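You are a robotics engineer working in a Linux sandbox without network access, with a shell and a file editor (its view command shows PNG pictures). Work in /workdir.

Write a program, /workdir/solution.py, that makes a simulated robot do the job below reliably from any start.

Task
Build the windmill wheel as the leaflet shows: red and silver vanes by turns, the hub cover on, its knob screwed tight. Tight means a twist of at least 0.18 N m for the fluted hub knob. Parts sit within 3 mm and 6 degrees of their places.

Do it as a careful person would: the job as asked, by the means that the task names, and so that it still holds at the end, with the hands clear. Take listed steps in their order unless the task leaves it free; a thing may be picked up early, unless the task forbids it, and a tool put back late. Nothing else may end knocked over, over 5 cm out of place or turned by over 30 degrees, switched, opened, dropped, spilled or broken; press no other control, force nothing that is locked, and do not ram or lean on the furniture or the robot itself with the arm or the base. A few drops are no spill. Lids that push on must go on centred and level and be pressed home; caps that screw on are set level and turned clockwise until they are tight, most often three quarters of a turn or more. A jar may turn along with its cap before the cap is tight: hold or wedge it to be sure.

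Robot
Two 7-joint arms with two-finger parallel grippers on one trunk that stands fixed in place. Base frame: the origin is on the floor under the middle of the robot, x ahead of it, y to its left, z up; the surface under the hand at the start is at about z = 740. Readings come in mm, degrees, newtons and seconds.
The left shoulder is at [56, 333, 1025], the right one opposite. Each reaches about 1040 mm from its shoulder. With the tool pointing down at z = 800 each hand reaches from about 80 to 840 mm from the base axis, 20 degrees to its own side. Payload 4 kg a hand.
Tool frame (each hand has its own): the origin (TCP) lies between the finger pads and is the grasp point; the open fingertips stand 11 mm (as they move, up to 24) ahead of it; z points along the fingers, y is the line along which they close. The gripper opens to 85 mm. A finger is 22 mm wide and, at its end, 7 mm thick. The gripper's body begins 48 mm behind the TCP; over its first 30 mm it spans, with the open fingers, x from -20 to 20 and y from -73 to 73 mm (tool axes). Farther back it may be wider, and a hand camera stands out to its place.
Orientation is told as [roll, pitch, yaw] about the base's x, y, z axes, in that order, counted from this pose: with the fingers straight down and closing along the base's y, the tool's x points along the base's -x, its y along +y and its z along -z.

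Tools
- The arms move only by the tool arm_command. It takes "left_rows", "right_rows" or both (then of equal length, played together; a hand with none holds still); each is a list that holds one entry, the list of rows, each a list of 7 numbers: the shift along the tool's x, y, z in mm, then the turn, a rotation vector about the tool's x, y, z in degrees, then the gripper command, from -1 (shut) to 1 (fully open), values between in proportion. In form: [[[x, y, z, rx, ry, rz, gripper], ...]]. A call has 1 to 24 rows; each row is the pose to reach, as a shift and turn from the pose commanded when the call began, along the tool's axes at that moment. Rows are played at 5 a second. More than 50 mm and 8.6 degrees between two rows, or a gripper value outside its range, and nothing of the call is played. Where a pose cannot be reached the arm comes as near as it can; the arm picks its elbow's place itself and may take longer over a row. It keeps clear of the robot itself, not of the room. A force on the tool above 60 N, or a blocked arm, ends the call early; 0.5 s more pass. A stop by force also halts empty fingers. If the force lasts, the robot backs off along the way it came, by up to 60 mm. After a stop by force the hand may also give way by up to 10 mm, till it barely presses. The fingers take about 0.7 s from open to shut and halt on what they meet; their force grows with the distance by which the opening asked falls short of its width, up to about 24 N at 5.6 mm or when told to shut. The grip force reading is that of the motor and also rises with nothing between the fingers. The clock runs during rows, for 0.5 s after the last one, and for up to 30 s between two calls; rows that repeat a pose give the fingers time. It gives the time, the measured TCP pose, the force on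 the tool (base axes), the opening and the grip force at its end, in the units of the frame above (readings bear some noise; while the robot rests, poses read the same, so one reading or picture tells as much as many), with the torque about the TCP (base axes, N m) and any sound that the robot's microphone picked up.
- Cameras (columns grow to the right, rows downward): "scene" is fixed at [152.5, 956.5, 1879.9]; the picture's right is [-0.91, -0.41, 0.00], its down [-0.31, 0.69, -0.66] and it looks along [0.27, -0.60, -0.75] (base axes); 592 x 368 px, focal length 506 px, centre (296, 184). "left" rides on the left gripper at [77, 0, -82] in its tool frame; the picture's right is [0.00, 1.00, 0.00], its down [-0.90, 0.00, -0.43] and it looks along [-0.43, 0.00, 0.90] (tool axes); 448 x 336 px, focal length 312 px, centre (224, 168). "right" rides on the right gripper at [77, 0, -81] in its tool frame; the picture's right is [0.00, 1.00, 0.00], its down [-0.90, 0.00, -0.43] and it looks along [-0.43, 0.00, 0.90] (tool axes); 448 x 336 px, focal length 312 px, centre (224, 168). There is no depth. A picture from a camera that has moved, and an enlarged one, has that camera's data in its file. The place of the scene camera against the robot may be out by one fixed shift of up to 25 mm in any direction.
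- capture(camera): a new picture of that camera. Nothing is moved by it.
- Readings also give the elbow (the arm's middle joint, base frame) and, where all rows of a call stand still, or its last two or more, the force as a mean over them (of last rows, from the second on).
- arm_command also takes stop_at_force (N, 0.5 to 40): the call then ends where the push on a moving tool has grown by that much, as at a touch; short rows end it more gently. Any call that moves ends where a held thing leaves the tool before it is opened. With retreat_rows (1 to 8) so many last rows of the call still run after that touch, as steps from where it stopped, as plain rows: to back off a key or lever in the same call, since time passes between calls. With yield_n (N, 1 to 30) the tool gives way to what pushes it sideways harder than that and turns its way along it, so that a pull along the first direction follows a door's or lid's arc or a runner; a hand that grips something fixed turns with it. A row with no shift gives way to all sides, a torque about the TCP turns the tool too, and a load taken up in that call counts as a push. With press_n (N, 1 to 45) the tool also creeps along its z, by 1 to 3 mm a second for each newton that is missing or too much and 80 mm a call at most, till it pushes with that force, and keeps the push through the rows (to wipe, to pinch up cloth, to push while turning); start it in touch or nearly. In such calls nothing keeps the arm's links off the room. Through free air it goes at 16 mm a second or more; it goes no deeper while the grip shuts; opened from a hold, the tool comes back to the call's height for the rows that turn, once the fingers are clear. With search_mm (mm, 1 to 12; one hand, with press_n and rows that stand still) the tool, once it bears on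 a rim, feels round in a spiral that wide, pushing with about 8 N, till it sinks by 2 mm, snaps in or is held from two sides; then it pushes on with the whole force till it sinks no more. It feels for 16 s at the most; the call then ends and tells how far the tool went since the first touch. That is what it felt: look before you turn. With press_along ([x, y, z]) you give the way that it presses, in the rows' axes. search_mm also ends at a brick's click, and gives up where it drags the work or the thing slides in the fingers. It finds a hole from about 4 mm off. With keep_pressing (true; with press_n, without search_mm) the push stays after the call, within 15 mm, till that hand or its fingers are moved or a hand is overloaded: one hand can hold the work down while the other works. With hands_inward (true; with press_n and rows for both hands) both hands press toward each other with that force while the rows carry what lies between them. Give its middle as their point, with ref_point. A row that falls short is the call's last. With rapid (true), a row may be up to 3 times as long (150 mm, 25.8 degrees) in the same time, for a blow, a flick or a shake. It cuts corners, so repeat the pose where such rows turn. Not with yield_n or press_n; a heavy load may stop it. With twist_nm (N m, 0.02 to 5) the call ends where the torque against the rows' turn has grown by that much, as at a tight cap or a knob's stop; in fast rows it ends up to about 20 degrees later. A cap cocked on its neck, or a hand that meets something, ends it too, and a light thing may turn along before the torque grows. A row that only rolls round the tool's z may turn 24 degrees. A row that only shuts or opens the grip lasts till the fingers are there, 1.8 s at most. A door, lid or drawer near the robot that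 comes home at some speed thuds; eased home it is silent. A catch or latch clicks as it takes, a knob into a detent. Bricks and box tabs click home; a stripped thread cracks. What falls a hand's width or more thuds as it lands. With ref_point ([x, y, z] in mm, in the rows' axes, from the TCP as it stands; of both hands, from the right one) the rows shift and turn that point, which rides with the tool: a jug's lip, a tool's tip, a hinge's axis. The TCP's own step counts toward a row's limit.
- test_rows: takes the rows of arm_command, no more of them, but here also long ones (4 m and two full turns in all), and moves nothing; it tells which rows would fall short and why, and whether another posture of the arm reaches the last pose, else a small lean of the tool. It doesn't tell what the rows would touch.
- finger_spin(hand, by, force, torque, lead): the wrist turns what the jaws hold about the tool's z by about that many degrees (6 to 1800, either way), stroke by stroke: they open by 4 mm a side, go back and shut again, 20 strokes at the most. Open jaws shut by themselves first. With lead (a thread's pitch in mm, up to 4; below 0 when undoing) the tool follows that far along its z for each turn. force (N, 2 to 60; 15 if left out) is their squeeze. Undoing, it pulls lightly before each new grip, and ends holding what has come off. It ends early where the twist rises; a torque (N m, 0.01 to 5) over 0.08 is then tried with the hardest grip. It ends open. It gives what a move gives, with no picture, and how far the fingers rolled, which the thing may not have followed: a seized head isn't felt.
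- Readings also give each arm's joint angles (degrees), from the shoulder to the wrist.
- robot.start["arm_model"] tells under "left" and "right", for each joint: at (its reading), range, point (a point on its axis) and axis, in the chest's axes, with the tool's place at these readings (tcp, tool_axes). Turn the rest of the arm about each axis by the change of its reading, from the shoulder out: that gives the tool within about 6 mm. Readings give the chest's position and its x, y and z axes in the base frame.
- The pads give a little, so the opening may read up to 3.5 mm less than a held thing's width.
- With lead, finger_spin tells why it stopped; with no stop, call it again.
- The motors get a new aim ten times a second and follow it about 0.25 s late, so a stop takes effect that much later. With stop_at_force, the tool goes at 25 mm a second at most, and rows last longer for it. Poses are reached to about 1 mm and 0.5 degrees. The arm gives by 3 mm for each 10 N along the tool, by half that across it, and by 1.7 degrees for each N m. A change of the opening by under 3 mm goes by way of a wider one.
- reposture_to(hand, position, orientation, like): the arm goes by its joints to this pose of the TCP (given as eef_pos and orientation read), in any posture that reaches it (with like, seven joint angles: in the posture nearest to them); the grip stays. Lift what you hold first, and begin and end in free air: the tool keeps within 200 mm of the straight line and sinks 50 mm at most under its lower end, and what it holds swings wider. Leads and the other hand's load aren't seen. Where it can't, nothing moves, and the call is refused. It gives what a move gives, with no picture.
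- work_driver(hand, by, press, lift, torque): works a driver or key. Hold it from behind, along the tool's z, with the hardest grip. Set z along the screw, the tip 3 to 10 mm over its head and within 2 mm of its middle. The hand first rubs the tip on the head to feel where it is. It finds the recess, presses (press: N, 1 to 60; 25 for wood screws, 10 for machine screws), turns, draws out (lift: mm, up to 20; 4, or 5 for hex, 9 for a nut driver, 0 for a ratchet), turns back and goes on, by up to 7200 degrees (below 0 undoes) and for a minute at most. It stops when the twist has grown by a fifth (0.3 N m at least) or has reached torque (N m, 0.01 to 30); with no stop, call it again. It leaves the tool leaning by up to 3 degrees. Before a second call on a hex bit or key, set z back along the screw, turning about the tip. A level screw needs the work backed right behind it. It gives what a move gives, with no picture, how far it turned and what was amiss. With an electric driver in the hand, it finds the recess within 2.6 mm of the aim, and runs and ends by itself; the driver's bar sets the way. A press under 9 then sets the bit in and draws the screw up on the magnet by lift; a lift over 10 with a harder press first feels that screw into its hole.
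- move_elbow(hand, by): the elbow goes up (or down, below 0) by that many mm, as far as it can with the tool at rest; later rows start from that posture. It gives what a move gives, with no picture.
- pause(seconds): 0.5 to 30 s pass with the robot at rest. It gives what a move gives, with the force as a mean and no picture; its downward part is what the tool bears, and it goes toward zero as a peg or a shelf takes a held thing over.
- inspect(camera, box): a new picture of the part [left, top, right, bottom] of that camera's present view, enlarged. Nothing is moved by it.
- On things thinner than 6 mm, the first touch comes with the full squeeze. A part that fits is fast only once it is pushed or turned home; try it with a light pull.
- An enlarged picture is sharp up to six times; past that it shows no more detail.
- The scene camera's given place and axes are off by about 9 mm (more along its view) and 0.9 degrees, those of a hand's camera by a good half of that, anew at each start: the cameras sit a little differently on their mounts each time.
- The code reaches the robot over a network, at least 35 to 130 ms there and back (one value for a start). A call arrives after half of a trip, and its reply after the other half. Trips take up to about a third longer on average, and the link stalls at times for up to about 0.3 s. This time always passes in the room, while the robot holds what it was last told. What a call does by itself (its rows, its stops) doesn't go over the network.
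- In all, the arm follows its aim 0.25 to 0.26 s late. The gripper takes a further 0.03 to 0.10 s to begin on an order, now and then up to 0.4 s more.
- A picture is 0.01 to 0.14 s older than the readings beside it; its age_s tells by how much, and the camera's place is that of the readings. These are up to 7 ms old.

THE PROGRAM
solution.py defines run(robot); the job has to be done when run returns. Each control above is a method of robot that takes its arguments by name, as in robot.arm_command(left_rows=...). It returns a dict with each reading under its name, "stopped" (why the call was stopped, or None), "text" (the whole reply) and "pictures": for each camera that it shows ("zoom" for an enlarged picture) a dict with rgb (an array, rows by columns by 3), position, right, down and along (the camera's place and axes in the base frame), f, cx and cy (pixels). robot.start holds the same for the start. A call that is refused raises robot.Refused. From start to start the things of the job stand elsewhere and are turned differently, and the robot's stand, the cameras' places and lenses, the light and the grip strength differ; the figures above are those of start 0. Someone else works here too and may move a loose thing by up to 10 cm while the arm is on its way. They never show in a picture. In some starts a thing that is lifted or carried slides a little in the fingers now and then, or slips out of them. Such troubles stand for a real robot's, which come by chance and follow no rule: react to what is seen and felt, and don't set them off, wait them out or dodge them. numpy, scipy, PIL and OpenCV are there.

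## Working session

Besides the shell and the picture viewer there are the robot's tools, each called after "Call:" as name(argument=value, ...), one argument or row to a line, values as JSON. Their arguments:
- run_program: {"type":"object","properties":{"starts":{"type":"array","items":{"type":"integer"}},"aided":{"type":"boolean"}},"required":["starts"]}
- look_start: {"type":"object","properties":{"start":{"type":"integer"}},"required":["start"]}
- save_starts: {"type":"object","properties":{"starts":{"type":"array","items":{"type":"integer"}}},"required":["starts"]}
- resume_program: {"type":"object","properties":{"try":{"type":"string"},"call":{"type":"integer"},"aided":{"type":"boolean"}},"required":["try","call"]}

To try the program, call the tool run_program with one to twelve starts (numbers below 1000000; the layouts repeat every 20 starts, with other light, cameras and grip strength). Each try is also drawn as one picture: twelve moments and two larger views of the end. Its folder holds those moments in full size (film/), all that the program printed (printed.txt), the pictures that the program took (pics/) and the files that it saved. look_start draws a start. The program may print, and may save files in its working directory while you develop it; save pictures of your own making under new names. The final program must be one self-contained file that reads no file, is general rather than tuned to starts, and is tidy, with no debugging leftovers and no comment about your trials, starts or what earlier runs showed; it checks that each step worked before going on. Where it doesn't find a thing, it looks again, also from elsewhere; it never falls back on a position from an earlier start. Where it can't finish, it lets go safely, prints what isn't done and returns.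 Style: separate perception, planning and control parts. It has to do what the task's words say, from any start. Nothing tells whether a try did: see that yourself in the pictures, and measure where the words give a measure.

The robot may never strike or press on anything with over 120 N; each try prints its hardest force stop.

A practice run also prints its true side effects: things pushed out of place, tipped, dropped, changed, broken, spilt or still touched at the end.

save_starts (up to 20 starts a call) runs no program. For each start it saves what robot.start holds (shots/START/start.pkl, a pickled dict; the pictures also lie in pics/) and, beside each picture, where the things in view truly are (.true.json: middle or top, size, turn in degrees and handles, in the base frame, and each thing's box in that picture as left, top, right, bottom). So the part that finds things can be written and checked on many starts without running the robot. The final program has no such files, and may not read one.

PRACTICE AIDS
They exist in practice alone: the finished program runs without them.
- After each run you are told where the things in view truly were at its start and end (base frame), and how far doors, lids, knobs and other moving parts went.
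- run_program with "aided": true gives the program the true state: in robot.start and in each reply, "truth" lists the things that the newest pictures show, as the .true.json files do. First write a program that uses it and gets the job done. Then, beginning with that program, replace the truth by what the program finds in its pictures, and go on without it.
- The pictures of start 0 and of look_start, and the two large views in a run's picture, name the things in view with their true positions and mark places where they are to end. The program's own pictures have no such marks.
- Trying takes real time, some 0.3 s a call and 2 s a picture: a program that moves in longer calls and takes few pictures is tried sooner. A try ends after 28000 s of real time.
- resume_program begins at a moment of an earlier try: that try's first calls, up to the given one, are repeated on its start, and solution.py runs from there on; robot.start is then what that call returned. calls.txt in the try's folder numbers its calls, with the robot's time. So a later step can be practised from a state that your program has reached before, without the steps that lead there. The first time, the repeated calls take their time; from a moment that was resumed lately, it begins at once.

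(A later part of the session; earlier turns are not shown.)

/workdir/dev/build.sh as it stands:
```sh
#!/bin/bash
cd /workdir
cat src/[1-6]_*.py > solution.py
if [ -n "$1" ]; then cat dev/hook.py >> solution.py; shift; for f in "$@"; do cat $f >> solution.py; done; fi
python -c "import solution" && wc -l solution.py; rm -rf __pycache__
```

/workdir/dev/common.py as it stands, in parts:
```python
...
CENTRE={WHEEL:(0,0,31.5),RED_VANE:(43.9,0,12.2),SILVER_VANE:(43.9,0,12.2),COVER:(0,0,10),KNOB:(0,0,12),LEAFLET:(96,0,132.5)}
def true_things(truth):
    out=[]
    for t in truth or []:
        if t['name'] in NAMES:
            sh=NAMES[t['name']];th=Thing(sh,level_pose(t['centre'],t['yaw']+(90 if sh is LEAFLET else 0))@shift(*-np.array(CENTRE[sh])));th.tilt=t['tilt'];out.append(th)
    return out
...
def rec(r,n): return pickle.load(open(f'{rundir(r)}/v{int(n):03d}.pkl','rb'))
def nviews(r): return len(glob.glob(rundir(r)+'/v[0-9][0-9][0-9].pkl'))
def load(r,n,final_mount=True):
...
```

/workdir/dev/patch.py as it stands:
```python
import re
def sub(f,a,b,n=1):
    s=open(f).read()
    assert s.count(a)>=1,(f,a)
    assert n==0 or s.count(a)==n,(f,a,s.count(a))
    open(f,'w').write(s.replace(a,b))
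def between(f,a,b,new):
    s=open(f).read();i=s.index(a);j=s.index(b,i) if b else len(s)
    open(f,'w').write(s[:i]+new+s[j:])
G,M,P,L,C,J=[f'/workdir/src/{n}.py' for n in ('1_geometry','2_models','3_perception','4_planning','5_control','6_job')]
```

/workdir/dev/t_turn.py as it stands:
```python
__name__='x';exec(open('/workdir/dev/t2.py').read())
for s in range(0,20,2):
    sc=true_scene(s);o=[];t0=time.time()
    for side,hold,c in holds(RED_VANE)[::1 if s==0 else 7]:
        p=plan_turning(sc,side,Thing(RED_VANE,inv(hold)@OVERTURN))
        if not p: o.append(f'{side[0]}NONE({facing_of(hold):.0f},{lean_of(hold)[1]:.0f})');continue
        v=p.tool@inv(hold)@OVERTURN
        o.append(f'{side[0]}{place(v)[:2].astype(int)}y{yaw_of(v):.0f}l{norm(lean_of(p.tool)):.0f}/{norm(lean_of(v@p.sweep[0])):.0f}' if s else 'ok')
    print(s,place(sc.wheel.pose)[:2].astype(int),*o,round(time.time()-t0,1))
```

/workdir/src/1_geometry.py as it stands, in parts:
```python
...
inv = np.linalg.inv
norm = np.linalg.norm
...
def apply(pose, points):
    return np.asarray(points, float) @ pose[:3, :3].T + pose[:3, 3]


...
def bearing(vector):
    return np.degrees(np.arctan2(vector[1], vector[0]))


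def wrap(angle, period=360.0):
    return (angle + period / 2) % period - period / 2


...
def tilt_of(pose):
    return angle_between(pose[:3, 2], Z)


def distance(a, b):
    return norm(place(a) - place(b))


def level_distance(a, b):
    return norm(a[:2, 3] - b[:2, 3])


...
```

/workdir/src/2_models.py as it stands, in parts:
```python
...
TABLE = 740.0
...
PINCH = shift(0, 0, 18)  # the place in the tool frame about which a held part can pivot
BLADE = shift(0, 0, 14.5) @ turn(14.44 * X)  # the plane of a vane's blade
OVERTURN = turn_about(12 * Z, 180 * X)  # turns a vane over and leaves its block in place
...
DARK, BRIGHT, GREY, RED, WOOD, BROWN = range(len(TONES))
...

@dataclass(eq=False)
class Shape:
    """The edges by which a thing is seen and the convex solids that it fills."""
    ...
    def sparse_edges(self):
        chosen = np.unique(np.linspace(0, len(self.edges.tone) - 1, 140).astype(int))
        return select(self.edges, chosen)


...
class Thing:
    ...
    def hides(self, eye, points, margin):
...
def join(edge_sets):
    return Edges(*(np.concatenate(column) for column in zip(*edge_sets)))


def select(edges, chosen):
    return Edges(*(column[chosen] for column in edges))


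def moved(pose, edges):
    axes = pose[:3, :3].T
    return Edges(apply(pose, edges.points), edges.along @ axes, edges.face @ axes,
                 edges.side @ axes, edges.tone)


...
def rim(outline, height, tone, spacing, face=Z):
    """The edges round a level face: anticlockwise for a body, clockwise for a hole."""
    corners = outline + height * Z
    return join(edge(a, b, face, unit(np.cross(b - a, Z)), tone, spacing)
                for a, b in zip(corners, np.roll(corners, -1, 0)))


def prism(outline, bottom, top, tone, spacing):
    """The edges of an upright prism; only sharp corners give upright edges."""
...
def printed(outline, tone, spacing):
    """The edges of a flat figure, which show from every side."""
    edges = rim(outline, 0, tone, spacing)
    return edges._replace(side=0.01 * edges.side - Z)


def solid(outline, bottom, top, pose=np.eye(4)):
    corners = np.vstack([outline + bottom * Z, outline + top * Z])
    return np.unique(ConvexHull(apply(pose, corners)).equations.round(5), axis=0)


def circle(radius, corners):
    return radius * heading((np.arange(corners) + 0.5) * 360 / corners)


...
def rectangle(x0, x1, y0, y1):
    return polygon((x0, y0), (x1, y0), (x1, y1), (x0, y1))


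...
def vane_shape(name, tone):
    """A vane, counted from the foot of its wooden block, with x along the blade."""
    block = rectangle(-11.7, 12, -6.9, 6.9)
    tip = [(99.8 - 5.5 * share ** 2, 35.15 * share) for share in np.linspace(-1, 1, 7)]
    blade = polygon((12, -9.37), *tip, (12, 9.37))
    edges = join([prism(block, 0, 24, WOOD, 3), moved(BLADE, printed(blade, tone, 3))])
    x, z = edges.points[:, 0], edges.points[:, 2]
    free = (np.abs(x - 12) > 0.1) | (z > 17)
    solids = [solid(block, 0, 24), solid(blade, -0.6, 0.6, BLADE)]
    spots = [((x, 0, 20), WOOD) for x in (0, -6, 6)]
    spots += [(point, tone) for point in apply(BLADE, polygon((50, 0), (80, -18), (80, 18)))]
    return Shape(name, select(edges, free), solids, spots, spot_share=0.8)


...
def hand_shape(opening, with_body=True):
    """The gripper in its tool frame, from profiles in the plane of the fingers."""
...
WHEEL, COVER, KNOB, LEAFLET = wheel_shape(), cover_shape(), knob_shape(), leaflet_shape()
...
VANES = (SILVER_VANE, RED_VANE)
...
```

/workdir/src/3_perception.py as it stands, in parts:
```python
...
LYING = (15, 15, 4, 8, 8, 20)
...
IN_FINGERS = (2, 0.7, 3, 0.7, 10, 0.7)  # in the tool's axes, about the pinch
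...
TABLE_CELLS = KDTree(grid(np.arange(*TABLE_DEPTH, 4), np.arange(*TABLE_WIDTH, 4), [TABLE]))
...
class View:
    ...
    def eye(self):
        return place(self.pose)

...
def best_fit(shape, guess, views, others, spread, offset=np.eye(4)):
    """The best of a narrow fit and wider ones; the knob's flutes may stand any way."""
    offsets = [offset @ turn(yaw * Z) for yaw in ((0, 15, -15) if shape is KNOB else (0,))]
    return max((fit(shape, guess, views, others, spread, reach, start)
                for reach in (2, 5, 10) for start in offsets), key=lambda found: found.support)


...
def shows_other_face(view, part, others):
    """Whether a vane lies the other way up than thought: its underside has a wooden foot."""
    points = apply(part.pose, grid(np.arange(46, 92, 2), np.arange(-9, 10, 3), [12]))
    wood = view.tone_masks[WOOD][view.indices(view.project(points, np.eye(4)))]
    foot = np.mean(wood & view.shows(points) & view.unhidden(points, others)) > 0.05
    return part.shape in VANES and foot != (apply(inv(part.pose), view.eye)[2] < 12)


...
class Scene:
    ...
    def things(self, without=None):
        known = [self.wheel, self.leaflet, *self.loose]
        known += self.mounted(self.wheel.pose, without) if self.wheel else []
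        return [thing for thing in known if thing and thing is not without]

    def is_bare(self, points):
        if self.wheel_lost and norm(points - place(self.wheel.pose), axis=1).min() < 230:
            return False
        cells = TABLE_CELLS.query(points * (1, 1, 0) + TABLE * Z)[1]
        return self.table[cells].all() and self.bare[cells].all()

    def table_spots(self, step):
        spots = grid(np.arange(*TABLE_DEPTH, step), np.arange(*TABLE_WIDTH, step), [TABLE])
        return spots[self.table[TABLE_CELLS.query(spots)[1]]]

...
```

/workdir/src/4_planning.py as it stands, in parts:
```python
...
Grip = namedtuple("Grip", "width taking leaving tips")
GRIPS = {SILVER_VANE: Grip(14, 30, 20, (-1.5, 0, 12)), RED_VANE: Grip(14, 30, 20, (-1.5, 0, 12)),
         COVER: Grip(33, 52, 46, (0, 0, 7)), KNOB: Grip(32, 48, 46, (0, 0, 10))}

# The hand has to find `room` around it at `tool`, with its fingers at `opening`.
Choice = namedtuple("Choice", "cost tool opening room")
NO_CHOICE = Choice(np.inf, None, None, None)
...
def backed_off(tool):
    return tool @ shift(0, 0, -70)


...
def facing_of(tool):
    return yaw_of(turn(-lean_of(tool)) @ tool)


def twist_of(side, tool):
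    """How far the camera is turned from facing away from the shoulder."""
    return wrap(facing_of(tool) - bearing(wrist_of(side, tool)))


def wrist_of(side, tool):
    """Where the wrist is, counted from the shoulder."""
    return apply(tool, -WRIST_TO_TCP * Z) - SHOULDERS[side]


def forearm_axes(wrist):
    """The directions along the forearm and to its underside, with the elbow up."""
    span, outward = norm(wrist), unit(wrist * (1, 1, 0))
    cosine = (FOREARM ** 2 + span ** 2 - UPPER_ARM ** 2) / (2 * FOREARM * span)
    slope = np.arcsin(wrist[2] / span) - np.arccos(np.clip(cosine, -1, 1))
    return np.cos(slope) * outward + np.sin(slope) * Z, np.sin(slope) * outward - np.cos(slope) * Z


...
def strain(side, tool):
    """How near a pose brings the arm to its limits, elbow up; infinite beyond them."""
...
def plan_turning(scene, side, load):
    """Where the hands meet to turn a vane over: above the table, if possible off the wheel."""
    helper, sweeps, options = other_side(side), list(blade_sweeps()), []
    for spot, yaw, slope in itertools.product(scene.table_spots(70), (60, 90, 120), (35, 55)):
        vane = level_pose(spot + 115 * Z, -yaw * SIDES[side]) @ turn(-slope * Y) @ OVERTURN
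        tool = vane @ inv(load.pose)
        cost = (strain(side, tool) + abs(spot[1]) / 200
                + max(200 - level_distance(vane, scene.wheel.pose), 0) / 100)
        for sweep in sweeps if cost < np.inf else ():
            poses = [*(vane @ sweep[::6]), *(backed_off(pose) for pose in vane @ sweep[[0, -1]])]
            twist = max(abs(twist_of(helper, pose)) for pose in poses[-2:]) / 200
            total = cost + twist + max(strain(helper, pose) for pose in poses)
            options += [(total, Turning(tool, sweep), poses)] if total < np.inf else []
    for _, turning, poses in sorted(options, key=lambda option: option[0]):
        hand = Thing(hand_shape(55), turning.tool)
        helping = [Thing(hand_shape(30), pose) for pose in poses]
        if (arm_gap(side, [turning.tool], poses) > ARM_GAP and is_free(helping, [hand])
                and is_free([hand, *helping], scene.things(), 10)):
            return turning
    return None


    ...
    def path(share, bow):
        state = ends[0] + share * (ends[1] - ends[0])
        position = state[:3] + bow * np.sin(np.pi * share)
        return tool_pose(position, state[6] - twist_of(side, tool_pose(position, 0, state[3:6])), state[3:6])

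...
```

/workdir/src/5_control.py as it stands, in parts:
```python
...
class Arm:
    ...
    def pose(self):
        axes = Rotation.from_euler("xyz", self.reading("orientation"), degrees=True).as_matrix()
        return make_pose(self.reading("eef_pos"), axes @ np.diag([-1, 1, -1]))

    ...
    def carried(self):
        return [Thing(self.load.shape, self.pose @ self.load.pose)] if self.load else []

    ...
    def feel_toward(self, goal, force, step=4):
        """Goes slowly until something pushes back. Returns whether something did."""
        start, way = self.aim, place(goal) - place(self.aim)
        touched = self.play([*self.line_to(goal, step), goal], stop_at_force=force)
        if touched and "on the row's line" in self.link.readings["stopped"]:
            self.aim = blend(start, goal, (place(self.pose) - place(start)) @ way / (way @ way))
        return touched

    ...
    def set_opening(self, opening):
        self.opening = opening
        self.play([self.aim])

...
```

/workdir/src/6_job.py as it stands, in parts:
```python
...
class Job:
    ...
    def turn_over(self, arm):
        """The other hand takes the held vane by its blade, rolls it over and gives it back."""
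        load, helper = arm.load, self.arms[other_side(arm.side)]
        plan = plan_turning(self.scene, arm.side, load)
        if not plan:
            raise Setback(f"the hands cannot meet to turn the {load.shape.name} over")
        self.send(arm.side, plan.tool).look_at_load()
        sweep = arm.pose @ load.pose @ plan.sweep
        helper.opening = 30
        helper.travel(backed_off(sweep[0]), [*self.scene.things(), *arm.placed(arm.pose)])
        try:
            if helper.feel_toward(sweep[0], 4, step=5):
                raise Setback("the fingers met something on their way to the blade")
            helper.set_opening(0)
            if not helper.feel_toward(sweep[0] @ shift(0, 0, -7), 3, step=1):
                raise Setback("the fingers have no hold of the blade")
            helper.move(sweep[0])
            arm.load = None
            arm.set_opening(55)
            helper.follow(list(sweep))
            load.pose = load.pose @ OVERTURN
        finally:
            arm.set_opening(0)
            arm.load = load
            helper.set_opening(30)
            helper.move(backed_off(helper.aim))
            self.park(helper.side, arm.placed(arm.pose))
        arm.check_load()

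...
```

```bash
cd /workdir && cat > dev/t_fits.py <<'E'
exec(open('/workdir/dev/common.py').read())
from multiprocessing import Pool
def job(r):
    out=[]
    for n in range(nviews(r)):
        d=rec(r,n);w=d['where']
        if not any(k in w for k in('reach_for<','line_up','look_at_load')): continue
        v,sc=load(r,n);T=[t for t in true_things(v.truth) if t.shape in VANES]
        if not T: continue
        if v.load:
            if v.load.shape not in VANES: continue
            if shows_other_face(v,v.carried[0],[]): v.load.pose=v.load.pose@OVERTURN
            s=best_fit(v.load.shape,d['tool']@PINCH,[v],[],IN_FINGERS,inv(PINCH)@v.load.pose);kind='load'
        else:
            p=min(sc.loose,key=lambda p:distance(p.pose,d['tool']))
            if p.shape not in VANES: continue
            v0,_=load(r,n-1)
            if shows_other_face(v0,p,[]): p.pose=p.pose@OVERTURN
            s=best_fit(p.shape,p.pose,[v0,v],sc.things(p),LYING);kind='lying'
        m=apply(s.pose,CENTRE[s.shape]);t=min(T,key=lambda t:norm(apply(t.pose,CENTRE[s.shape])-m))
        out.append((kind,t.tilt>90,s.support,norm(apply(t.pose,CENTRE[s.shape])-m),abs(tilt_of(s.pose)-t.tilt),r,n))
    return out
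rs=[f"{int(os.path.basename(p)[:3])}.{p.split('start')[1]}" for p in sorted(glob.glob('/workdir/runs/0[12]*')) if int(os.path.basename(p)[:3]) in (19,22,23)]
with Pool(2) as P_: R=sum(P_.map(job,rs),[])
for kind in('load','lying'):
  for f in (False,True):
    A=[x for x in R if x[:2]==(kind,f)];a=np.array([x[2:5] for x in A])
    print(kind,f,len(A),'sup',np.percentile(a[:,0],[0,5,50]),'err',np.percentile(a[:,1],[50,95,100]),'tilt',np.percentile(a[:,2],[50,95,100]),[x[5:] for x in sorted(A,key=lambda x:-x[3])[:3]])
E
time python dev/t_fits.py; cat > /tmp/p.py <<'E'
exec(open('/workdir/dev/patch.py').read())
between(M,'    edges = join([prism(block','    spots = [((x','''    edges = join([prism(block, 0, 24, WOOD, 3), moved(BLADE, printed(blade, tone, 3)),
                  rim(rectangle(64.2, 72.3, -15.2, 15.2), 0, WOOD, 3, -Z)])
    solids = [solid(block, 0, 24), solid(blade, -1.05, 1.05, BLADE)]
''')
sub(M,'select(edges, free), solids','edges, solids')
sub(M,'''        chosen = np.unique(np.linspace(0, len(self.edges.tone) - 1, 140).astype(int))
        return select(self.edges, chosen)
''','''        """Some of the edges that show from above."""
        shown = np.flatnonzero(~Thing(self, np.eye(4)).hides(5000 * Z, self.edges.points, -0.7))
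        return select(self.edges, np.unique(shown[np.linspace(0, len(shown) - 1, 140).astype(int)]))
''')
between(L,'def twist_of','def wrist_of','''def twist_of(side, tool):
    """How far the camera is turned from facing away from the shoulder, the way the wrist rolls."""
    wrist = wrist_of(side, tool)
    roll = bearing(forearm_axes(wrist)[0] @ tool[:3, :3])
    return roll + wrap(facing_of(tool) - bearing(wrist) - roll)


''')
sub(L,'''                + max(200 - level_distance(vane, scene.wheel.pose), 0) / 100)
''','''                + max(200 - level_distance(vane, scene.wheel.pose), 0) / 100
                + 10 * np.mean(~scene.table[cells_under(spot + circle(80, 8))]))
''')
between(L,'            poses = [*(vane @ sweep[::6])','            options += [(total','''            poses = [*(vane @ sweep[::3]), *backed_off(vane @ sweep[[0, -1]])]
            twist = max(abs(twist_of(helper, pose)) for pose in poses[-2:]) / 100
            total = cost + twist + max(strain(helper, pose) for pose in poses)
''')
sub(L,'Thing(hand_shape(30), pose)','Thing(hand_shape(BLADE_OPENING), pose)')
sub(L,'Thing(hand_shape(55), turning','Thing(hand_shape(ROLLING_OPENING), turning')
sub(L,'''COVER: Grip(33, 52, 46, (0, 0, 7)), KNOB: Grip(32, 48, 46, (0, 0, 10))}
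''','''COVER: Grip(33, 52, 46, (0, 0, 7)), KNOB: Grip(32, 48, 46, (0, 0, 10))}
BLADE_OPENING = 38  # for taking a vane by its blade
ROLLING_OPENING = 55  # lets a vane's block roll between the fingers
''')
sub(J,'helper.opening = 30','helper.opening = BLADE_OPENING');sub(J,'helper.set_opening(30)','helper.set_opening(BLADE_OPENING)');sub(J,'arm.set_opening(55)','arm.set_opening(ROLLING_OPENING)')
sub(J,'if helper.feel_toward(sweep[0], 4, step=5):','if helper.feel_toward(sweep[0], 4, step=5) and distance(helper.pose, sweep[0]) > 3:')
sub(P,'''        cells = TABLE_CELLS.query(points * (1, 1, 0) + TABLE * Z)[1]
        return self.table[cells].all() and self.bare[cells].all()
''','''        return (self.table & self.bare)[cells_under(points)].all()
''')
sub(P,'self.table[TABLE_CELLS.query(spots)[1]]','self.table[cells_under(spots)]')
sub(P,'''@dataclass(eq=False)
class Seat:''','''def cells_under(points):
    return TABLE_CELLS.query(points * (1, 1, 0) + TABLE * Z)[1]


@dataclass(eq=False)
class Seat:''')
E
python /tmp/p.py; time python dev/t_fits.py; python dev/t_turn.py
```

```text
load False 115 sup [0.69 0.72 0.83] err [1.69 3.04 4.21] tilt [0.67 1.73 4.64] [('19.37', 23), ('19.24', 43), ('19.37', 19)]
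load True 41 sup [0.63 0.64 0.75] err [ 1.76  4.08 10.52] tilt [0.89 1.65 9.22] [('23.43', 29), ('19.20', 60), ('22.46', 98)]
lying False 164 sup [0.   0.69 0.84] err [ 1.36  3.15 92.71] tilt [1.6  3.87 5.19] [('22.35', 55), ('22.33', 57), ('19.30', 38)]
lying True 51 sup [0.66 0.69 0.8 ] err [1.57 2.94 3.54] tilt [  1.4   2.9 141.6] [('19.20', 59), ('22.48', 49), ('22.46', 31)]
load False 115 sup [0.67 0.7  0.8 ] err [1.8  3.38 4.21] tilt [0.6  1.74 4.67] [('22.46', 18), ('22.48', 59), ('22.48', 33)]
load True 41 sup [0.67 0.68 0.79] err [1.31 2.37 5.61] tilt [0.62 1.25 3.91] [('23.43', 29), ('22.48', 107), ('23.46', 76)]
lying False 164 sup [0.   0.7  0.84] err [ 1.35  3.14 92.7 ] tilt [1.59 3.91 8.65] [('22.35', 55), ('22.33', 57), ('19.30', 38)]
lying True 51 sup [0.65 0.71 0.8 ] err [1.4  2.71 3.87] tilt [  1.06   1.95 141.64] [('19.20', 59), ('22.48', 49), ('22.48', 55)]
0 [579  12] ok ok ok ok lNONE(-0,20) ok lNONE(-0,28) ok ok ok ok ok ok ok ok ok ok ok rNONE(-0,20) ok rNONE(-0,28) ok ok ok ok ok ok ok 14.3
2 [597  33] l[ 550 -186]y-90l35/55 l[ 550 -186]y-90l35/55 r[ 559 -147]y120l55/35 r[ 559 -147]y120l55/35 2.0
4 [579  61] l[ 550 -116]y-90l35/55 l[ 550 -116]y-90l35/55 r[ 559 -147]y120l55/35 r[ 559 -147]y120l55/35 1.9
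6 [603  10] l[ 550 -186]y-90l35/55 l[ 550 -186]y-90l35/55 r[ 559 -217]y120l55/35 r[ 559 -217]y120l55/35 1.9
8 [512 -32] l[620  93]y-90l35/55 l[620  93]y-90l35/55 r[ 559 -217]y120l55/35 r[ 559 -217]y120l55/35 2.2
10 [535 -43] l[550 163]y-90l35/55 l[550 163]y-90l35/55 r[ 559 -287]y120l55/35 r[ 559 -287]y120l55/35 1.7
12 [720 -82] l[620  93]y-90l35/55 l[620  93]y-90l35/55 r[ 620 -289]y90l55/35 r[ 620 -289]y90l55/35 1.6
14 [586 -19] l[559 237]y-120l55/35 l[559 237]y-120l55/35 r[ 559 -217]y120l55/35 r[ 559 -217]y120l55/35 2.1
16 [566  43] l[ 550 -186]y-90l35/55 l[ 550 -186]y-90l35/55 r[ 559 -147]y120l55/35 r[ 559 -147]y120l55/35 1.8
18 [520 125] l[620 -46]y-90l35/55 l[620 -46]y-90l35/55 r[559 -77]y120l55/35 r[559 -77]y120l55/35 2.1
real	0m43.410s
user	1m20.968s
sys	0m0.965s

real	0m41.151s
user	1m19.592s
sys	0m0.528s
```

```bash
cd /workdir && sed -i "s/print('\\\\n' \* 30, ' ' \* 2000, file=sys.stdout)/print(' ' * 2300)/" dev/hook.py && tail -2 dev/hook.py && dev/build.sh dev
```

```text
    except Exception: traceback.print_exc(file=sys.stdout)
    print(' ' * 2300); print('cpu', round(_time.process_time() - t0), 'views', _S['n'])
1965 solution.py
```

Call:
run_program(
  starts=[100,102,112,113,115,111,109,103,117,118,101,105],
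)

```text
start 100: the program ran to its end; ended at 481 s after 245 calls; force stops 0; side effects: none; picture: runs/024_start100/film.png
truly, at the start (base frame, mm): windmill wheel frame middle [579.0, 12.0, 771.0], turned -84.0 degrees; silver windmill vane middle [562.0, 466.0, 755.0], turned 120.0 degrees; red windmill vane middle [517.0, 251.0, 756.0], turned 0.0 degrees; silver windmill vane middle [517.0, 335.0, 756.0], turned 0.0 degrees; red windmill vane middle [581.0, -204.0, 757.0], turned 156.0 degrees; silver windmill vane middle [742.0, 431.0, 756.0], turned -178.0 degrees; red windmill vane middle [664.0, 335.0, 756.0], turned 0.0 degrees; silver windmill vane middle [493.0, -433.0, 756.0], turned 61.0 degrees; red windmill vane middle [501.0, -309.0, 756.0], turned 0.0 degrees; windmill hub cover middle [733.0, -327.0, 755.0], turned 90.0 degrees; fluted hub knob middle [645.0, 187.0, 754.0], turned -113.0 degrees; windmill parts tray middle [580.0, -308.0, 747.0], turned -90.0 degrees; windmill vane tray middle [595.0, 335.0, 747.0], turned -90.0 degrees
truly, at the end (base frame, mm): windmill wheel frame middle [574.0, 8.0, 771.0], turned -84.0 degrees; silver windmill vane middle [663.0, 19.0, 760.0], turned 7.0 degrees; red windmill vane middle [518.0, -62.0, 760.0], turned -129.0 degrees; silver windmill vane middle [584.0, -81.0, 760.0], turned -84.0 degrees; red windmill vane middle [505.0, 65.0, 760.0], turned 141.0 degrees; silver windmill vane middle [485.0, -1.0, 760.0], turned -174.0 degrees; red windmill vane middle [644.0, -48.0, 760.0], turned -39.0 degrees; silver windmill vane middle [565.0, 98.0, 760.0], turned 96.0 degrees; red windmill vane middle [630.0, 79.0, 760.0], turned 52.0 degrees; windmill hub cover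 middle [733.0, -327.0, 755.0], turned 94.0 degrees; fluted hub knob middle [645.0, 187.0, 754.0], turned -113.0 degrees; windmill vane tray middle [595.0, 335.0, 747.0], turned -90.0 degrees; windmill parts tray middle [579.0, -319.0, 747.0], turned -86.0 degrees
2 [ 400.9 -521.9  959.9] f0 l0 w45.9 F[-1.  -0.1  0.1] T-0.03 sw3 q[-33  17  -4 104   1  59  28]
Not done: the hub cover; setting the knob on; screwing the knob tight; the last check
                                                                                                                                                                                                                                                                                                                                                                                                                                                                                                                                                                                                                                                                                                                                                                                                                                                                                                                                                                                                                                                                                                                                                                                                                                                                                                                                                                                                                                                                                                                                                                                                                                                                                                                                                                                                                                                                                                                                                                                                                                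                                                                                                                                                                                                                                                                                                                                                            
cpu 39 views 56

start 102: the program ran to its end; ended at 446 s after 185 calls; force stops 0; side effects: none; picture: runs/024_start102/film.png
truly, at the start (base frame, mm): windmill wheel frame middle [597.0, 33.0, 771.0], turned -176.0 degrees; silver windmill vane middle [455.0, 491.0, 754.0], turned 107.0 degrees; red windmill vane middle [545.0, 255.0, 756.0], turned 4.0 degrees; silver windmill vane middle [539.0, 339.0, 756.0], turned 4.0 degrees; red windmill vane middle [531.0, -212.0, 756.0], turned 1.0 degrees; silver windmill vane middle [562.0, 470.0, 756.0], turned -98.0 degrees; red windmill vane middle [686.0, 348.0, 756.0], turned 4.0 degrees; silver windmill vane middle [525.0, -455.0, 754.0], turned -69.0 degrees; red windmill vane middle [532.0, -296.0, 756.0], turned 1.0 degrees; windmill hub cover middle [681.0, -270.0, 754.0], turned -180.0 degrees; fluted hub knob middle [687.0, 232.0, 756.0], turned 114.0 degrees; windmill vane tray middle [617.0, 344.0, 747.0], turned -86.0 degrees; windmill parts tray middle [611.0, -294.0, 747.0], turned -89.0 degrees
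truly, at the end (base frame, mm): windmill wheel frame middle [595.0, 29.0, 771.0], turned -176.0 degrees; silver windmill vane middle [505.0, 22.0, 760.0], turned -176.0 degrees; red windmill vane middle [545.0, 255.0, 756.0], turned 4.0 degrees; silver windmill vane middle [684.0, 35.0, 760.0], turned 4.0 degrees; red windmill vane middle [561.0, -123.0, 757.0], turned -38.0 degrees; silver windmill vane middle [602.0, -60.0, 760.0], turned -85.0 degrees; red windmill vane middle [686.0, 349.0, 756.0], turned 4.0 degrees; silver windmill vane middle [588.0, 118.0, 760.0], turned 94.0 degrees; red windmill vane middle [532.0, -296.0, 756.0], turned 1.0 degrees; windmill hub cover middle [681.0, -270.0, 754.0], turned -180.0 degrees; fluted hub knob middle [687.0, 232.0, 756.0], turned 114.0 degrees; windmill vane tray middle [617.0, 344.0, 747.0], turned -86.0 degrees; windmill parts tray middle [611.0, -294.0, 747.0], turned -89.0 degrees
.5  0.8] T0.0 sw0 q[-28  16   2 103  -1  60  30]
Not done: red vane 1; red vane 2; red vane 3; red vane 4; the hub cover; setting the knob on; screwing the knob tight; the last check
                                                                                                                                                                                                                                                                                                                                                                                                                                                                                                                                                                                                                                                                                                                                                                                                                                                                                                                                                                                                                                                                                                                                                                                                                                                                                                            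                                                                                                                                                                                                                                                                                                                                                                                                                                                                                                                                                                                                                                                                                                                                                                                                                                                                                                                                                                                                                                                                                
cpu 47 views 49

start 112: the program ran to its end; ended at 798 s after 362 calls; force stops 0; side effects: none; picture: runs/024_start112/film.png
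truly, at the start (base frame, mm): windmill wheel frame middle [720.0, -82.0, 771.0], turned -93.0 degrees; silver windmill vane middle [601.0, 404.0, 752.0], turned 144.0 degrees; red windmill vane middle [617.0, 138.0, 756.0], turned -6.0 degrees; silver windmill vane middle [606.0, 256.0, 756.0], turned 97.0 degrees; red windmill vane middle [535.0, -247.0, 752.0], turned 84.0 degrees; silver windmill vane middle [780.0, 289.0, 756.0], turned -6.0 degrees; red windmill vane middle [771.0, 206.0, 756.0], turned -6.0 degrees; silver windmill vane middle [610.0, -470.0, 756.0], turned -7.0 degrees; red windmill vane middle [620.0, -387.0, 756.0], turned -7.0 degrees; windmill hub cover middle [745.0, -443.0, 754.0], turned -6.0 degrees; fluted hub knob middle [757.0, 132.0, 756.0], turned -76.0 degrees; windmill vane tray middle [703.0, 213.0, 747.0], turned -96.0 degrees; windmill parts tray middle [697.0, -396.0, 747.0], turned -97.0 degrees
truly, at the end (base frame, mm): windmill wheel frame middle [726.0, -89.0, 771.0], turned -95.0 degrees; silver windmill vane middle [637.0, -82.0, 760.0], turned 175.0 degrees; red windmill vane middle [794.0, -31.0, 760.0], turned 41.0 degrees; silver windmill vane middle [733.0, 0.0, 760.0], turned 85.0 degrees; red windmill vane middle [668.0, -21.0, 760.0], turned 131.0 degrees; silver windmill vane middle [816.0, -96.0, 760.0], turned -4.0 degrees; red windmill vane middle [785.0, -157.0, 760.0], turned -49.0 degrees; silver windmill vane middle [719.0, -178.0, 760.0], turned -94.0 degrees; red windmill vane middle [658.0, -147.0, 760.0], turned -139.0 degrees; windmill hub cover middle [726.0, -90.0, 782.0], turned 18.0 degrees; fluted hub knob middle [726.0, -89.0, 804.0], turned -131.0 degrees; windmill parts tray middle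 [697.0, -396.0, 747.0], turned -97.0 degrees
[362] 798s r travel<park<withdraw n14 [ 401.  -520.2  960.2] f0 l0 w85.4 F[ 0.3 -0.7 -0.3] T0.01 sw2 q[-30  17  -1 104   0  60  29]
The windmill wheel is built and its knob is tight.
                                                                                                                                                                                                                                                                                                                                                                                                                                                                                                                                                                                                                                                                                                                                                                                                                                                                                                                                                                                                                                                                                                                                                                                                                                                                                                                                                                                                                                                                                                                                                                                                                                                                                                                                                                                                                                                                                                                                                                                                                                                                                                                                                                                                                                                           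                                                                                                                                 
cpu 47 views 70

start 113: the program ran to its end; ended at 802 s after 371 calls; force stops 0; side effects: none; picture: runs/024_start113/film.png
truly, at the start (base frame, mm): windmill wheel frame middle [637.0, -107.0, 771.0], turned 172.0 degrees; silver windmill vane middle [694.0, 406.0, 754.0], turned 84.0 degrees; red windmill vane middle [639.0, 177.0, 756.0], turned -78.0 degrees; silver windmill vane middle [579.0, 310.0, 756.0], turned 65.0 degrees; red windmill vane middle [629.0, -355.0, 756.0], turned -5.0 degrees; silver windmill vane middle [794.0, 425.0, 754.0], turned 89.0 degrees; red windmill vane middle [768.0, 256.0, 756.0], turned 9.0 degrees; silver windmill vane middle [657.0, -595.0, 755.0], turned -109.0 degrees; red windmill vane middle [604.0, -453.0, 756.0], turned -19.0 degrees; windmill hub cover middle [770.0, -451.0, 754.0], turned -5.0 degrees; fluted hub knob middle [834.0, 187.0, 756.0], turned -57.0 degrees; windmill vane tray middle [700.0, 245.0, 747.0], turned -81.0 degrees; windmill parts tray middle [700.0, -445.0, 747.0], turned -95.0 degrees
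truly, at the end (base frame, mm): windmill wheel frame middle [632.0, -107.0, 771.0], turned 171.0 degrees; silver windmill vane middle [646.0, -18.0, 760.0], turned 82.0 degrees; red windmill vane middle [559.0, -159.0, 760.0], turned -144.0 degrees; silver windmill vane middle [544.0, -92.0, 760.0], turned 171.0 degrees; red windmill vane middle [705.0, -54.0, 760.0], turned 36.0 degrees; silver windmill vane middle [721.0, -121.0, 760.0], turned -9.0 degrees; red windmill vane middle [580.0, -34.0, 760.0], turned 126.0 degrees; silver windmill vane middle [618.0, -195.0, 760.0], turned -99.0 degrees; red windmill vane middle [685.0, -179.0, 760.0], turned -54.0 degrees; windmill hub cover middle [633.0, -107.0, 782.0], turned 22.0 degrees; fluted hub knob middle [632.0, -107.0, 804.0], turned -133.0 degrees; windmill parts tray middle [700.0, -445.0, 747.0], turned -95.0 degrees
371] 802s r travel<park<withdraw n15 [ 401.  -521.5  960.8] f0 l0 w85.2 F[ 0.2 -0.2  0. ] T0.03 sw2 q[-32  17  -3 104   1  60  29]
The windmill wheel is built and its knob is tight.
                                                                                                                                                                                                                                                                                                                                                                                                                                                                                                                                                                                                                                                                                                                                                                                                                                                                                                                                                                                                                                                                                                                                                                                                                                                                                                                                                                         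                                                                                                                                                                                                                                                                                                                                                                                                                                                                                                                                                                                                                                                                                                                                                                                                                                                                                                                                                                                                                   
cpu 103 views 77

start 115: the program ran to its end; ended at 726 s after 323 calls; force stops 0; side effects: none; picture: runs/024_start115/film.png
truly, at the start (base frame, mm): windmill wheel frame middle [554.0, 83.0, 771.0], turned -179.0 degrees; silver windmill vane middle [480.0, 492.0, 757.0], turned -176.0 degrees; red windmill vane middle [553.0, 273.0, 756.0], turned 16.0 degrees; silver windmill vane middle [518.0, 376.0, 756.0], turned 2.0 degrees; red windmill vane middle [495.0, -131.0, 756.0], turned -66.0 degrees; silver windmill vane middle [698.0, 586.0, 752.0], turned 151.0 degrees; red windmill vane middle [665.0, 382.0, 756.0], turned 2.0 degrees; silver windmill vane middle [487.0, -369.0, 756.0], turned 86.0 degrees; red windmill vane middle [513.0, -246.0, 756.0], turned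 1.0 degrees; windmill hub cover middle [677.0, -263.0, 754.0], turned -5.0 degrees; fluted hub knob middle [729.0, 290.0, 756.0], turned -122.0 degrees; windmill parts tray middle [592.0, -245.0, 747.0], turned -89.0 degrees; windmill vane tray middle [596.0, 379.0, 747.0], turned -88.0 degrees
truly, at the end (base frame, mm): windmill wheel frame middle [552.0, 72.0, 771.0], turned -179.0 degrees; silver windmill vane middle [554.0, -18.0, 760.0], turned -89.0 degrees; red windmill vane middle [490.0, 7.0, 760.0], turned -134.0 degrees; silver windmill vane middle [642.0, 74.0, 760.0], turned 2.0 degrees; red windmill vane middle [617.0, 9.0, 760.0], turned -44.0 degrees; silver windmill vane middle [463.0, 70.0, 760.0], turned -179.0 degrees; red windmill vane middle [614.0, 137.0, 760.0], turned 47.0 degrees; silver windmill vane middle [551.0, 161.0, 760.0], turned 91.0 degrees; red windmill vane middle [488.0, 134.0, 760.0], turned 136.0 degrees; windmill hub cover middle [552.0, 72.0, 782.0], turned 45.0 degrees; fluted hub knob middle [552.0, 72.0, 804.0], turned 147.0 degrees; windmill vane tray middle [596.0, 379.0, 747.0], turned -88.0 degrees; windmill parts tray middle [592.0, -245.0, 747.0], turned -89.0 degrees
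1.9
[323] 726s l travel<park<withdraw n15 [400.3 520.7 959.7] f0 l0 w85.1 F[-0.6  0.4 -0.2] T0.0 sw3 q[-34  17  -5 104   2  60  28]
The windmill wheel is built and its knob is tight.
                                                                                                                                                                                                                                                                                                                                                                                                                                                                                                                                                                                                                                                                                                                                                                                                                                                                                                                                                                                                                                                                                                                                                                                                                                                                                                                                                                                                                                                                                                                                                                                                                                                                                                                                                                                                                                                                                                                                                                                                                                                                                                                                                                                                                                                                                                         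                                                                                   
cpu 40 views 59

start 111: the program ran to its end; ended at 508 s after 272 calls; force stops 0; side effects: none; picture: runs/024_start111/film.png
truly, at the start (base frame, mm): windmill wheel frame middle [715.0, -80.0, 771.0], turned -90.0 degrees; silver windmill vane middle [694.0, 383.0, 756.0], turned 75.0 degrees; red windmill vane middle [600.0, 177.0, 756.0], turned -5.0 degrees; silver windmill vane middle [607.0, 260.0, 756.0], turned -5.0 degrees; red windmill vane middle [666.0, -285.0, 756.0], turned 1.0 degrees; silver windmill vane middle [795.0, 378.0, 755.0], turned 91.0 degrees; red windmill vane middle [748.0, 224.0, 756.0], turned 1.0 degrees; silver windmill vane middle [741.0, -503.0, 756.0], turned 76.0 degrees; red windmill vane middle [667.0, -368.0, 756.0], turned 1.0 degrees; windmill hub cover middle [815.0, -367.0, 754.0], turned 1.0 degrees; fluted hub knob middle [874.0, 26.0, 752.0], turned -15.0 degrees; windmill parts tray middle [745.0, -367.0, 747.0], turned -89.0 degrees; windmill vane tray middle [685.0, 254.0, 747.0], turned -95.0 degrees
truly, at the end (base frame, mm): windmill wheel frame middle [717.0, -83.0, 771.0], turned -90.0 degrees; silver windmill vane middle [716.0, 7.0, 760.0], turned 91.0 degrees; red windmill vane middle [780.0, -19.0, 760.0], turned 45.0 degrees; silver windmill vane middle [806.0, -83.0, 760.0], turned 0.0 degrees; red windmill vane middle [653.0, -145.0, 760.0], turned -136.0 degrees; silver windmill vane middle [627.0, -83.0, 760.0], turned 180.0 degrees; red windmill vane middle [780.0, -146.0, 760.0], turned -45.0 degrees; silver windmill vane middle [716.0, -172.0, 760.0], turned -91.0 degrees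; red windmill vane middle [653.0, -19.0, 760.0], turned 135.0 degrees; windmill hub cover middle [717.0, -83.0, 782.0], turned 29.0 degrees; fluted hub knob middle [717.0, -83.0, 811.0], turned -6.0 degrees; windmill parts tray middle [745.0, -367.0, 747.0], turned -89.0 degrees; windmill vane tray middle [685.0, 254.0, 747.0], turned -95.0 degrees
park<withdraw n15 [ 399.1 -519.1  960.6] f0 l0 w46.2 F[-0.7  0.5  0. ] T0.01 sw4 q[-36  16  -8 104   2  60  27]
Not done: setting the knob on; screwing the knob tight; the last check
                                                                                                                                                                                                                                                                                                                                                                                                                                                                                                                                                                                                                                                                                                                                                                                                                                                                                                                                                                                                                                                                                                                                                                                                                                                                                                                                                                                                                                                                                                                                                                                                                                                                                                                                                                                                                                                                                                                                         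                                                                                                                                                                                                                                                                                                                                                                                                                                                   
cpu 39 views 65

start 109: the program ran to its end; ended at 713 s after 329 calls; force stops 0; side effects: none; picture: runs/024_start109/film.png
truly, at the start (base frame, mm): windmill wheel frame middle [662.0, -32.0, 771.0], turned -92.0 degrees; silver windmill vane middle [534.0, 365.0, 756.0], turned -47.0 degrees; red windmill vane middle [590.0, 177.0, 756.0], turned 11.0 degrees; silver windmill vane middle [574.0, 259.0, 756.0], turned 11.0 degrees; red windmill vane middle [575.0, -283.0, 756.0], turned 11.0 degrees; silver windmill vane middle [737.0, 411.0, 756.0], turned -100.0 degrees; red windmill vane middle [718.0, 287.0, 756.0], turned 11.0 degrees; silver windmill vane middle [607.0, -447.0, 756.0], turned 11.0 degrees; red windmill vane middle [591.0, -365.0, 756.0], turned 11.0 degrees; windmill hub cover middle [749.0, -329.0, 754.0], turned 113.0 degrees; fluted hub knob middle [690.0, 210.0, 756.0], turned -131.0 degrees; windmill vane tray middle [651.0, 274.0, 747.0], turned -79.0 degrees; windmill parts tray middle [668.0, -350.0, 747.0], turned -79.0 degrees
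truly, at the end (base frame, mm): windmill wheel frame middle [664.0, -46.0, 771.0], turned -95.0 degrees; silver windmill vane middle [575.0, -38.0, 760.0], turned 175.0 degrees; red windmill vane middle [722.0, -115.0, 760.0], turned -50.0 degrees; silver windmill vane middle [754.0, -54.0, 760.0], turned -5.0 degrees; red windmill vane middle [607.0, 23.0, 760.0], turned 130.0 degrees; silver windmill vane middle [672.0, 43.0, 760.0], turned 85.0 degrees; red windmill vane middle [595.0, -104.0, 760.0], turned -140.0 degrees; silver windmill vane middle [657.0, -136.0, 760.0], turned -95.0 degrees; red windmill vane middle [734.0, 11.0, 760.0], turned 40.0 degrees; windmill hub cover middle [664.0, -46.0, 782.0], turned 123.0 degrees; fluted hub knob middle [664.0, -46.0, 804.0], turned 141.0 degrees; windmill parts tray middle [668.0, -350.0, 747.0], turned -79.0 degrees; windmill vane tray middle [651.0, 274.0, 747.0], turned -79.0 degrees
[329] 713s r travel<park<withdraw n16 [ 402.3 -521.1  960. ] f0 l0 w84.7 F[-0.2  0.   0.3] T0.01 sw1 q[-29  17   1 104   0  60  30]
The windmill wheel is built and its knob is tight.
                                                                                                                                                                                                                                                                                                                                                                                                                                                                                                                                                                                                                                                                                                                                                                                                                                                                                                                                                                                                                                                                                                                                                                                                                                                                                                        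                                                                                                                                                                                                                                                                                                                                                                                                                                                                                                                                                                                                                                                                                                                                                                                                                                                                                                                                                                                                                                                                                    
cpu 34 views 59

start 103: the program ran to its end; ended at 656 s after 319 calls; force stops 0; side effects: none; picture: runs/024_start103/film.png
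truly, at the start (base frame, mm): windmill wheel frame middle [664.0, -94.0, 771.0], turned -174.0 degrees; silver windmill vane middle [569.0, 422.0, 756.0], turned -111.0 degrees; red windmill vane middle [450.0, 189.0, 756.0], turned 40.0 degrees; silver windmill vane middle [536.0, 295.0, 756.0], turned -7.0 degrees; red windmill vane middle [530.0, -303.0, 756.0], turned 2.0 degrees; silver windmill vane middle [697.0, 374.0, 756.0], turned -6.0 degrees; red windmill vane middle [682.0, 278.0, 756.0], turned -7.0 degrees; silver windmill vane middle [510.0, -531.0, 756.0], turned 85.0 degrees; red windmill vane middle [533.0, -387.0, 756.0], turned 2.0 degrees; windmill hub cover middle [690.0, -422.0, 754.0], turned 82.0 degrees; fluted hub knob middle [679.0, 162.0, 756.0], turned -93.0 degrees; windmill parts tray middle [611.0, -385.0, 747.0], turned -88.0 degrees; windmill vane tray middle [614.0, 286.0, 747.0], turned -97.0 degrees
truly, at the end (base frame, mm): windmill wheel frame middle [660.0, -96.0, 771.0], turned -173.0 degrees; silver windmill vane middle [749.0, -86.0, 760.0], turned 7.0 degrees; red windmill vane middle [604.0, -166.0, 760.0], turned -129.0 degrees; silver windmill vane middle [650.0, -7.0, 760.0], turned 96.0 degrees; red windmill vane middle [590.0, -40.0, 760.0], turned 141.0 degrees; silver windmill vane middle [571.0, -106.0, 760.0], turned -174.0 degrees; red windmill vane middle [716.0, -26.0, 760.0], turned 51.0 degrees; silver windmill vane middle [670.0, -185.0, 760.0], turned -84.0 degrees; red windmill vane middle [731.0, -151.0, 760.0], turned -38.0 degrees; windmill hub cover middle [660.0, -95.0, 782.0], turned 127.0 degrees; fluted hub knob middle [660.0, -96.0, 804.0], turned -163.0 degrees; windmill parts tray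 middle [611.0, -385.0, 747.0], turned -88.0 degrees; windmill vane tray middle [614.0, 286.0, 747.0], turned -97.0 degrees
319] 656s r travel<park<withdraw n16 [ 402.9 -521.5  958.9] f1 l0 w85.1 F[-0.3  0.5  0.2] T-0.01 sw2 q[-31  17  -2 104   0  60  29]
The windmill wheel is built and its knob is tight.
                                                                                                                                                                                                                                                                                                                                                                                                                                                                                                                                                                                                                                                                                                                                                                                                                                                                                                                                                                                                                                                                                                                                                                                                                                                                                                                                                                                                                                                                                                                                                                                                                                                                                                                                                                                                                                                                                                                                                                                                                                                                                                                                                                             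                                                                                                                                                                                                               
cpu 33 views 59

start 117: the program ran to its end; ended at 696 s after 334 calls; force stops 0; side effects: none; picture: runs/024_start117/film.png
truly, at the start (base frame, mm): windmill wheel frame middle [620.0, -22.0, 771.0], turned -91.0 degrees; silver windmill vane middle [517.0, 419.0, 756.0], turned 0.0 degrees; red windmill vane middle [608.0, 183.0, 754.0], turned -179.0 degrees; silver windmill vane middle [517.0, 335.0, 756.0], turned 0.0 degrees; red windmill vane middle [563.0, -239.0, 756.0], turned -18.0 degrees; silver windmill vane middle [664.0, 419.0, 756.0], turned 0.0 degrees; red windmill vane middle [664.0, 335.0, 756.0], turned 0.0 degrees; silver windmill vane middle [512.0, -398.0, 756.0], turned -18.0 degrees; red windmill vane middle [537.0, -318.0, 756.0], turned -18.0 degrees; windmill hub cover middle [700.0, -309.0, 754.0], turned 177.0 degrees; fluted hub knob middle [708.0, 151.0, 752.0], turned 32.0 degrees; windmill parts tray middle [612.0, -342.0, 747.0], turned -108.0 degrees; windmill vane tray middle [595.0, 335.0, 747.0], turned -90.0 degrees
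truly, at the end (base frame, mm): windmill wheel frame middle [622.0, -31.0, 771.0], turned -92.0 degrees; silver windmill vane middle [620.0, -121.0, 760.0], turned -91.0 degrees; red windmill vane middle [687.0, 31.0, 760.0], turned 44.0 degrees; silver windmill vane middle [533.0, -28.0, 760.0], turned 178.0 degrees; red windmill vane middle [561.0, 34.0, 760.0], turned 133.0 degrees; silver windmill vane middle [624.0, 59.0, 760.0], turned 89.0 degrees; red windmill vane middle [557.0, -93.0, 760.0], turned -137.0 degrees; silver windmill vane middle [712.0, -34.0, 760.0], turned -1.0 degrees; red windmill vane middle [684.0, -97.0, 760.0], turned -47.0 degrees; windmill hub cover middle [623.0, -31.0, 782.0], turned -159.0 degrees; fluted hub knob middle [622.0, -31.0, 804.0], turned -34.0 degrees; windmill vane tray middle [595.0, 335.0, 747.0], turned -90.0 degrees; windmill parts tray middle [612.0, -342.0, 747.0], turned -108.0 degrees
[334] 696s r travel<park<withdraw n16 [ 400.  -520.8  959.1] f0 l0 w85.1 F[ 0.3 -0.7 -0.5] T0.02 sw1 q[-24  16   7 104  -3  60  32]
The windmill wheel is built and its knob is tight.
                                                                                                                                                                                                                                                                                                                                                                                                                                                                                                                                                                                                                                                                                                                                                                                                                                                                                                                                                                                                                                                                                                                                                                                                                                                                                                        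                                                                                                                                                                                                                                                                                                                                                                                                                                                                                                                                                                                                                                                                                                                                                                                                                                                                                                                                                                                                                                                                                    
cpu 45 views 64

start 118: the program ran to its end; ended at 711 s after 329 calls; force stops 0; side effects: none; picture: runs/024_start118/film.png
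truly, at the start (base frame, mm): windmill wheel frame middle [520.0, 125.0, 771.0], turned -97.0 degrees; silver windmill vane middle [489.0, 501.0, 756.0], turned 4.0 degrees; red windmill vane middle [500.0, 334.0, 756.0], turned 4.0 degrees; silver windmill vane middle [495.0, 417.0, 756.0], turned 4.0 degrees; red windmill vane middle [531.0, -92.0, 755.0], turned 60.0 degrees; silver windmill vane middle [636.0, 510.0, 756.0], turned 4.0 degrees; red windmill vane middle [641.0, 427.0, 756.0], turned 4.0 degrees; silver windmill vane middle [445.0, -372.0, 756.0], turned 144.0 degrees; red windmill vane middle [472.0, -249.0, 756.0], turned 3.0 degrees; windmill hub cover middle [627.0, -259.0, 754.0], turned 78.0 degrees; fluted hub knob middle [703.0, 354.0, 756.0], turned -109.0 degrees; windmill vane tray middle [573.0, 422.0, 747.0], turned -86.0 degrees; windmill parts tray middle [550.0, -245.0, 747.0], turned -87.0 degrees
truly, at the end (base frame, mm): windmill wheel frame middle [512.0, 121.0, 771.0], turned -98.0 degrees; silver windmill vane middle [499.0, 32.0, 760.0], turned -98.0 degrees; red windmill vane middle [440.0, 67.0, 760.0], turned -143.0 degrees; silver windmill vane middle [601.0, 108.0, 760.0], turned -8.0 degrees; red windmill vane middle [459.0, 193.0, 760.0], turned 127.0 degrees; silver windmill vane middle [525.0, 210.0, 760.0], turned 81.0 degrees; red windmill vane middle [585.0, 174.0, 760.0], turned 36.0 degrees; silver windmill vane middle [423.0, 134.0, 760.0], turned 172.0 degrees; red windmill vane middle [566.0, 49.0, 760.0], turned -53.0 degrees; windmill hub cover middle [513.0, 121.0, 782.0], turned 109.0 degrees; fluted hub knob middle [512.0, 121.0, 804.0], turned -135.0 degrees; windmill vane tray middle [573.0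, 422.0, 747.0], turned -86.0 degrees; windmill parts tray middle [550.0, -245.0, 747.0], turned -87.0 degrees
.8
[329] 711s l travel<park<withdraw n14 [399.4 520.2 958.8] f0 l0 w85.1 F[ 0.  -1.  -0.1] T0.0 sw14 q[  2  19  41 105 -14  61  44]
The windmill wheel is built and its knob is tight.
                                                                                                                                                                                                                                                                                                                                                                                                                                                                                                                                                                                                                                                                                                                                                                                                                                                                                                                                                                                                                                                                                                                                                                                                                                                                                                                                                                                                                                                                                                                                                                                                                                                                                                                                                                                                                                                                                                                                                                                                                                                                                                                                                                                          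                                                                                                                                                                                                  
cpu 36 views 60

start 101: the program ran to its end; ended at 746 s after 366 calls; force stops 0; side effects: none; picture: runs/024_start101/film.png
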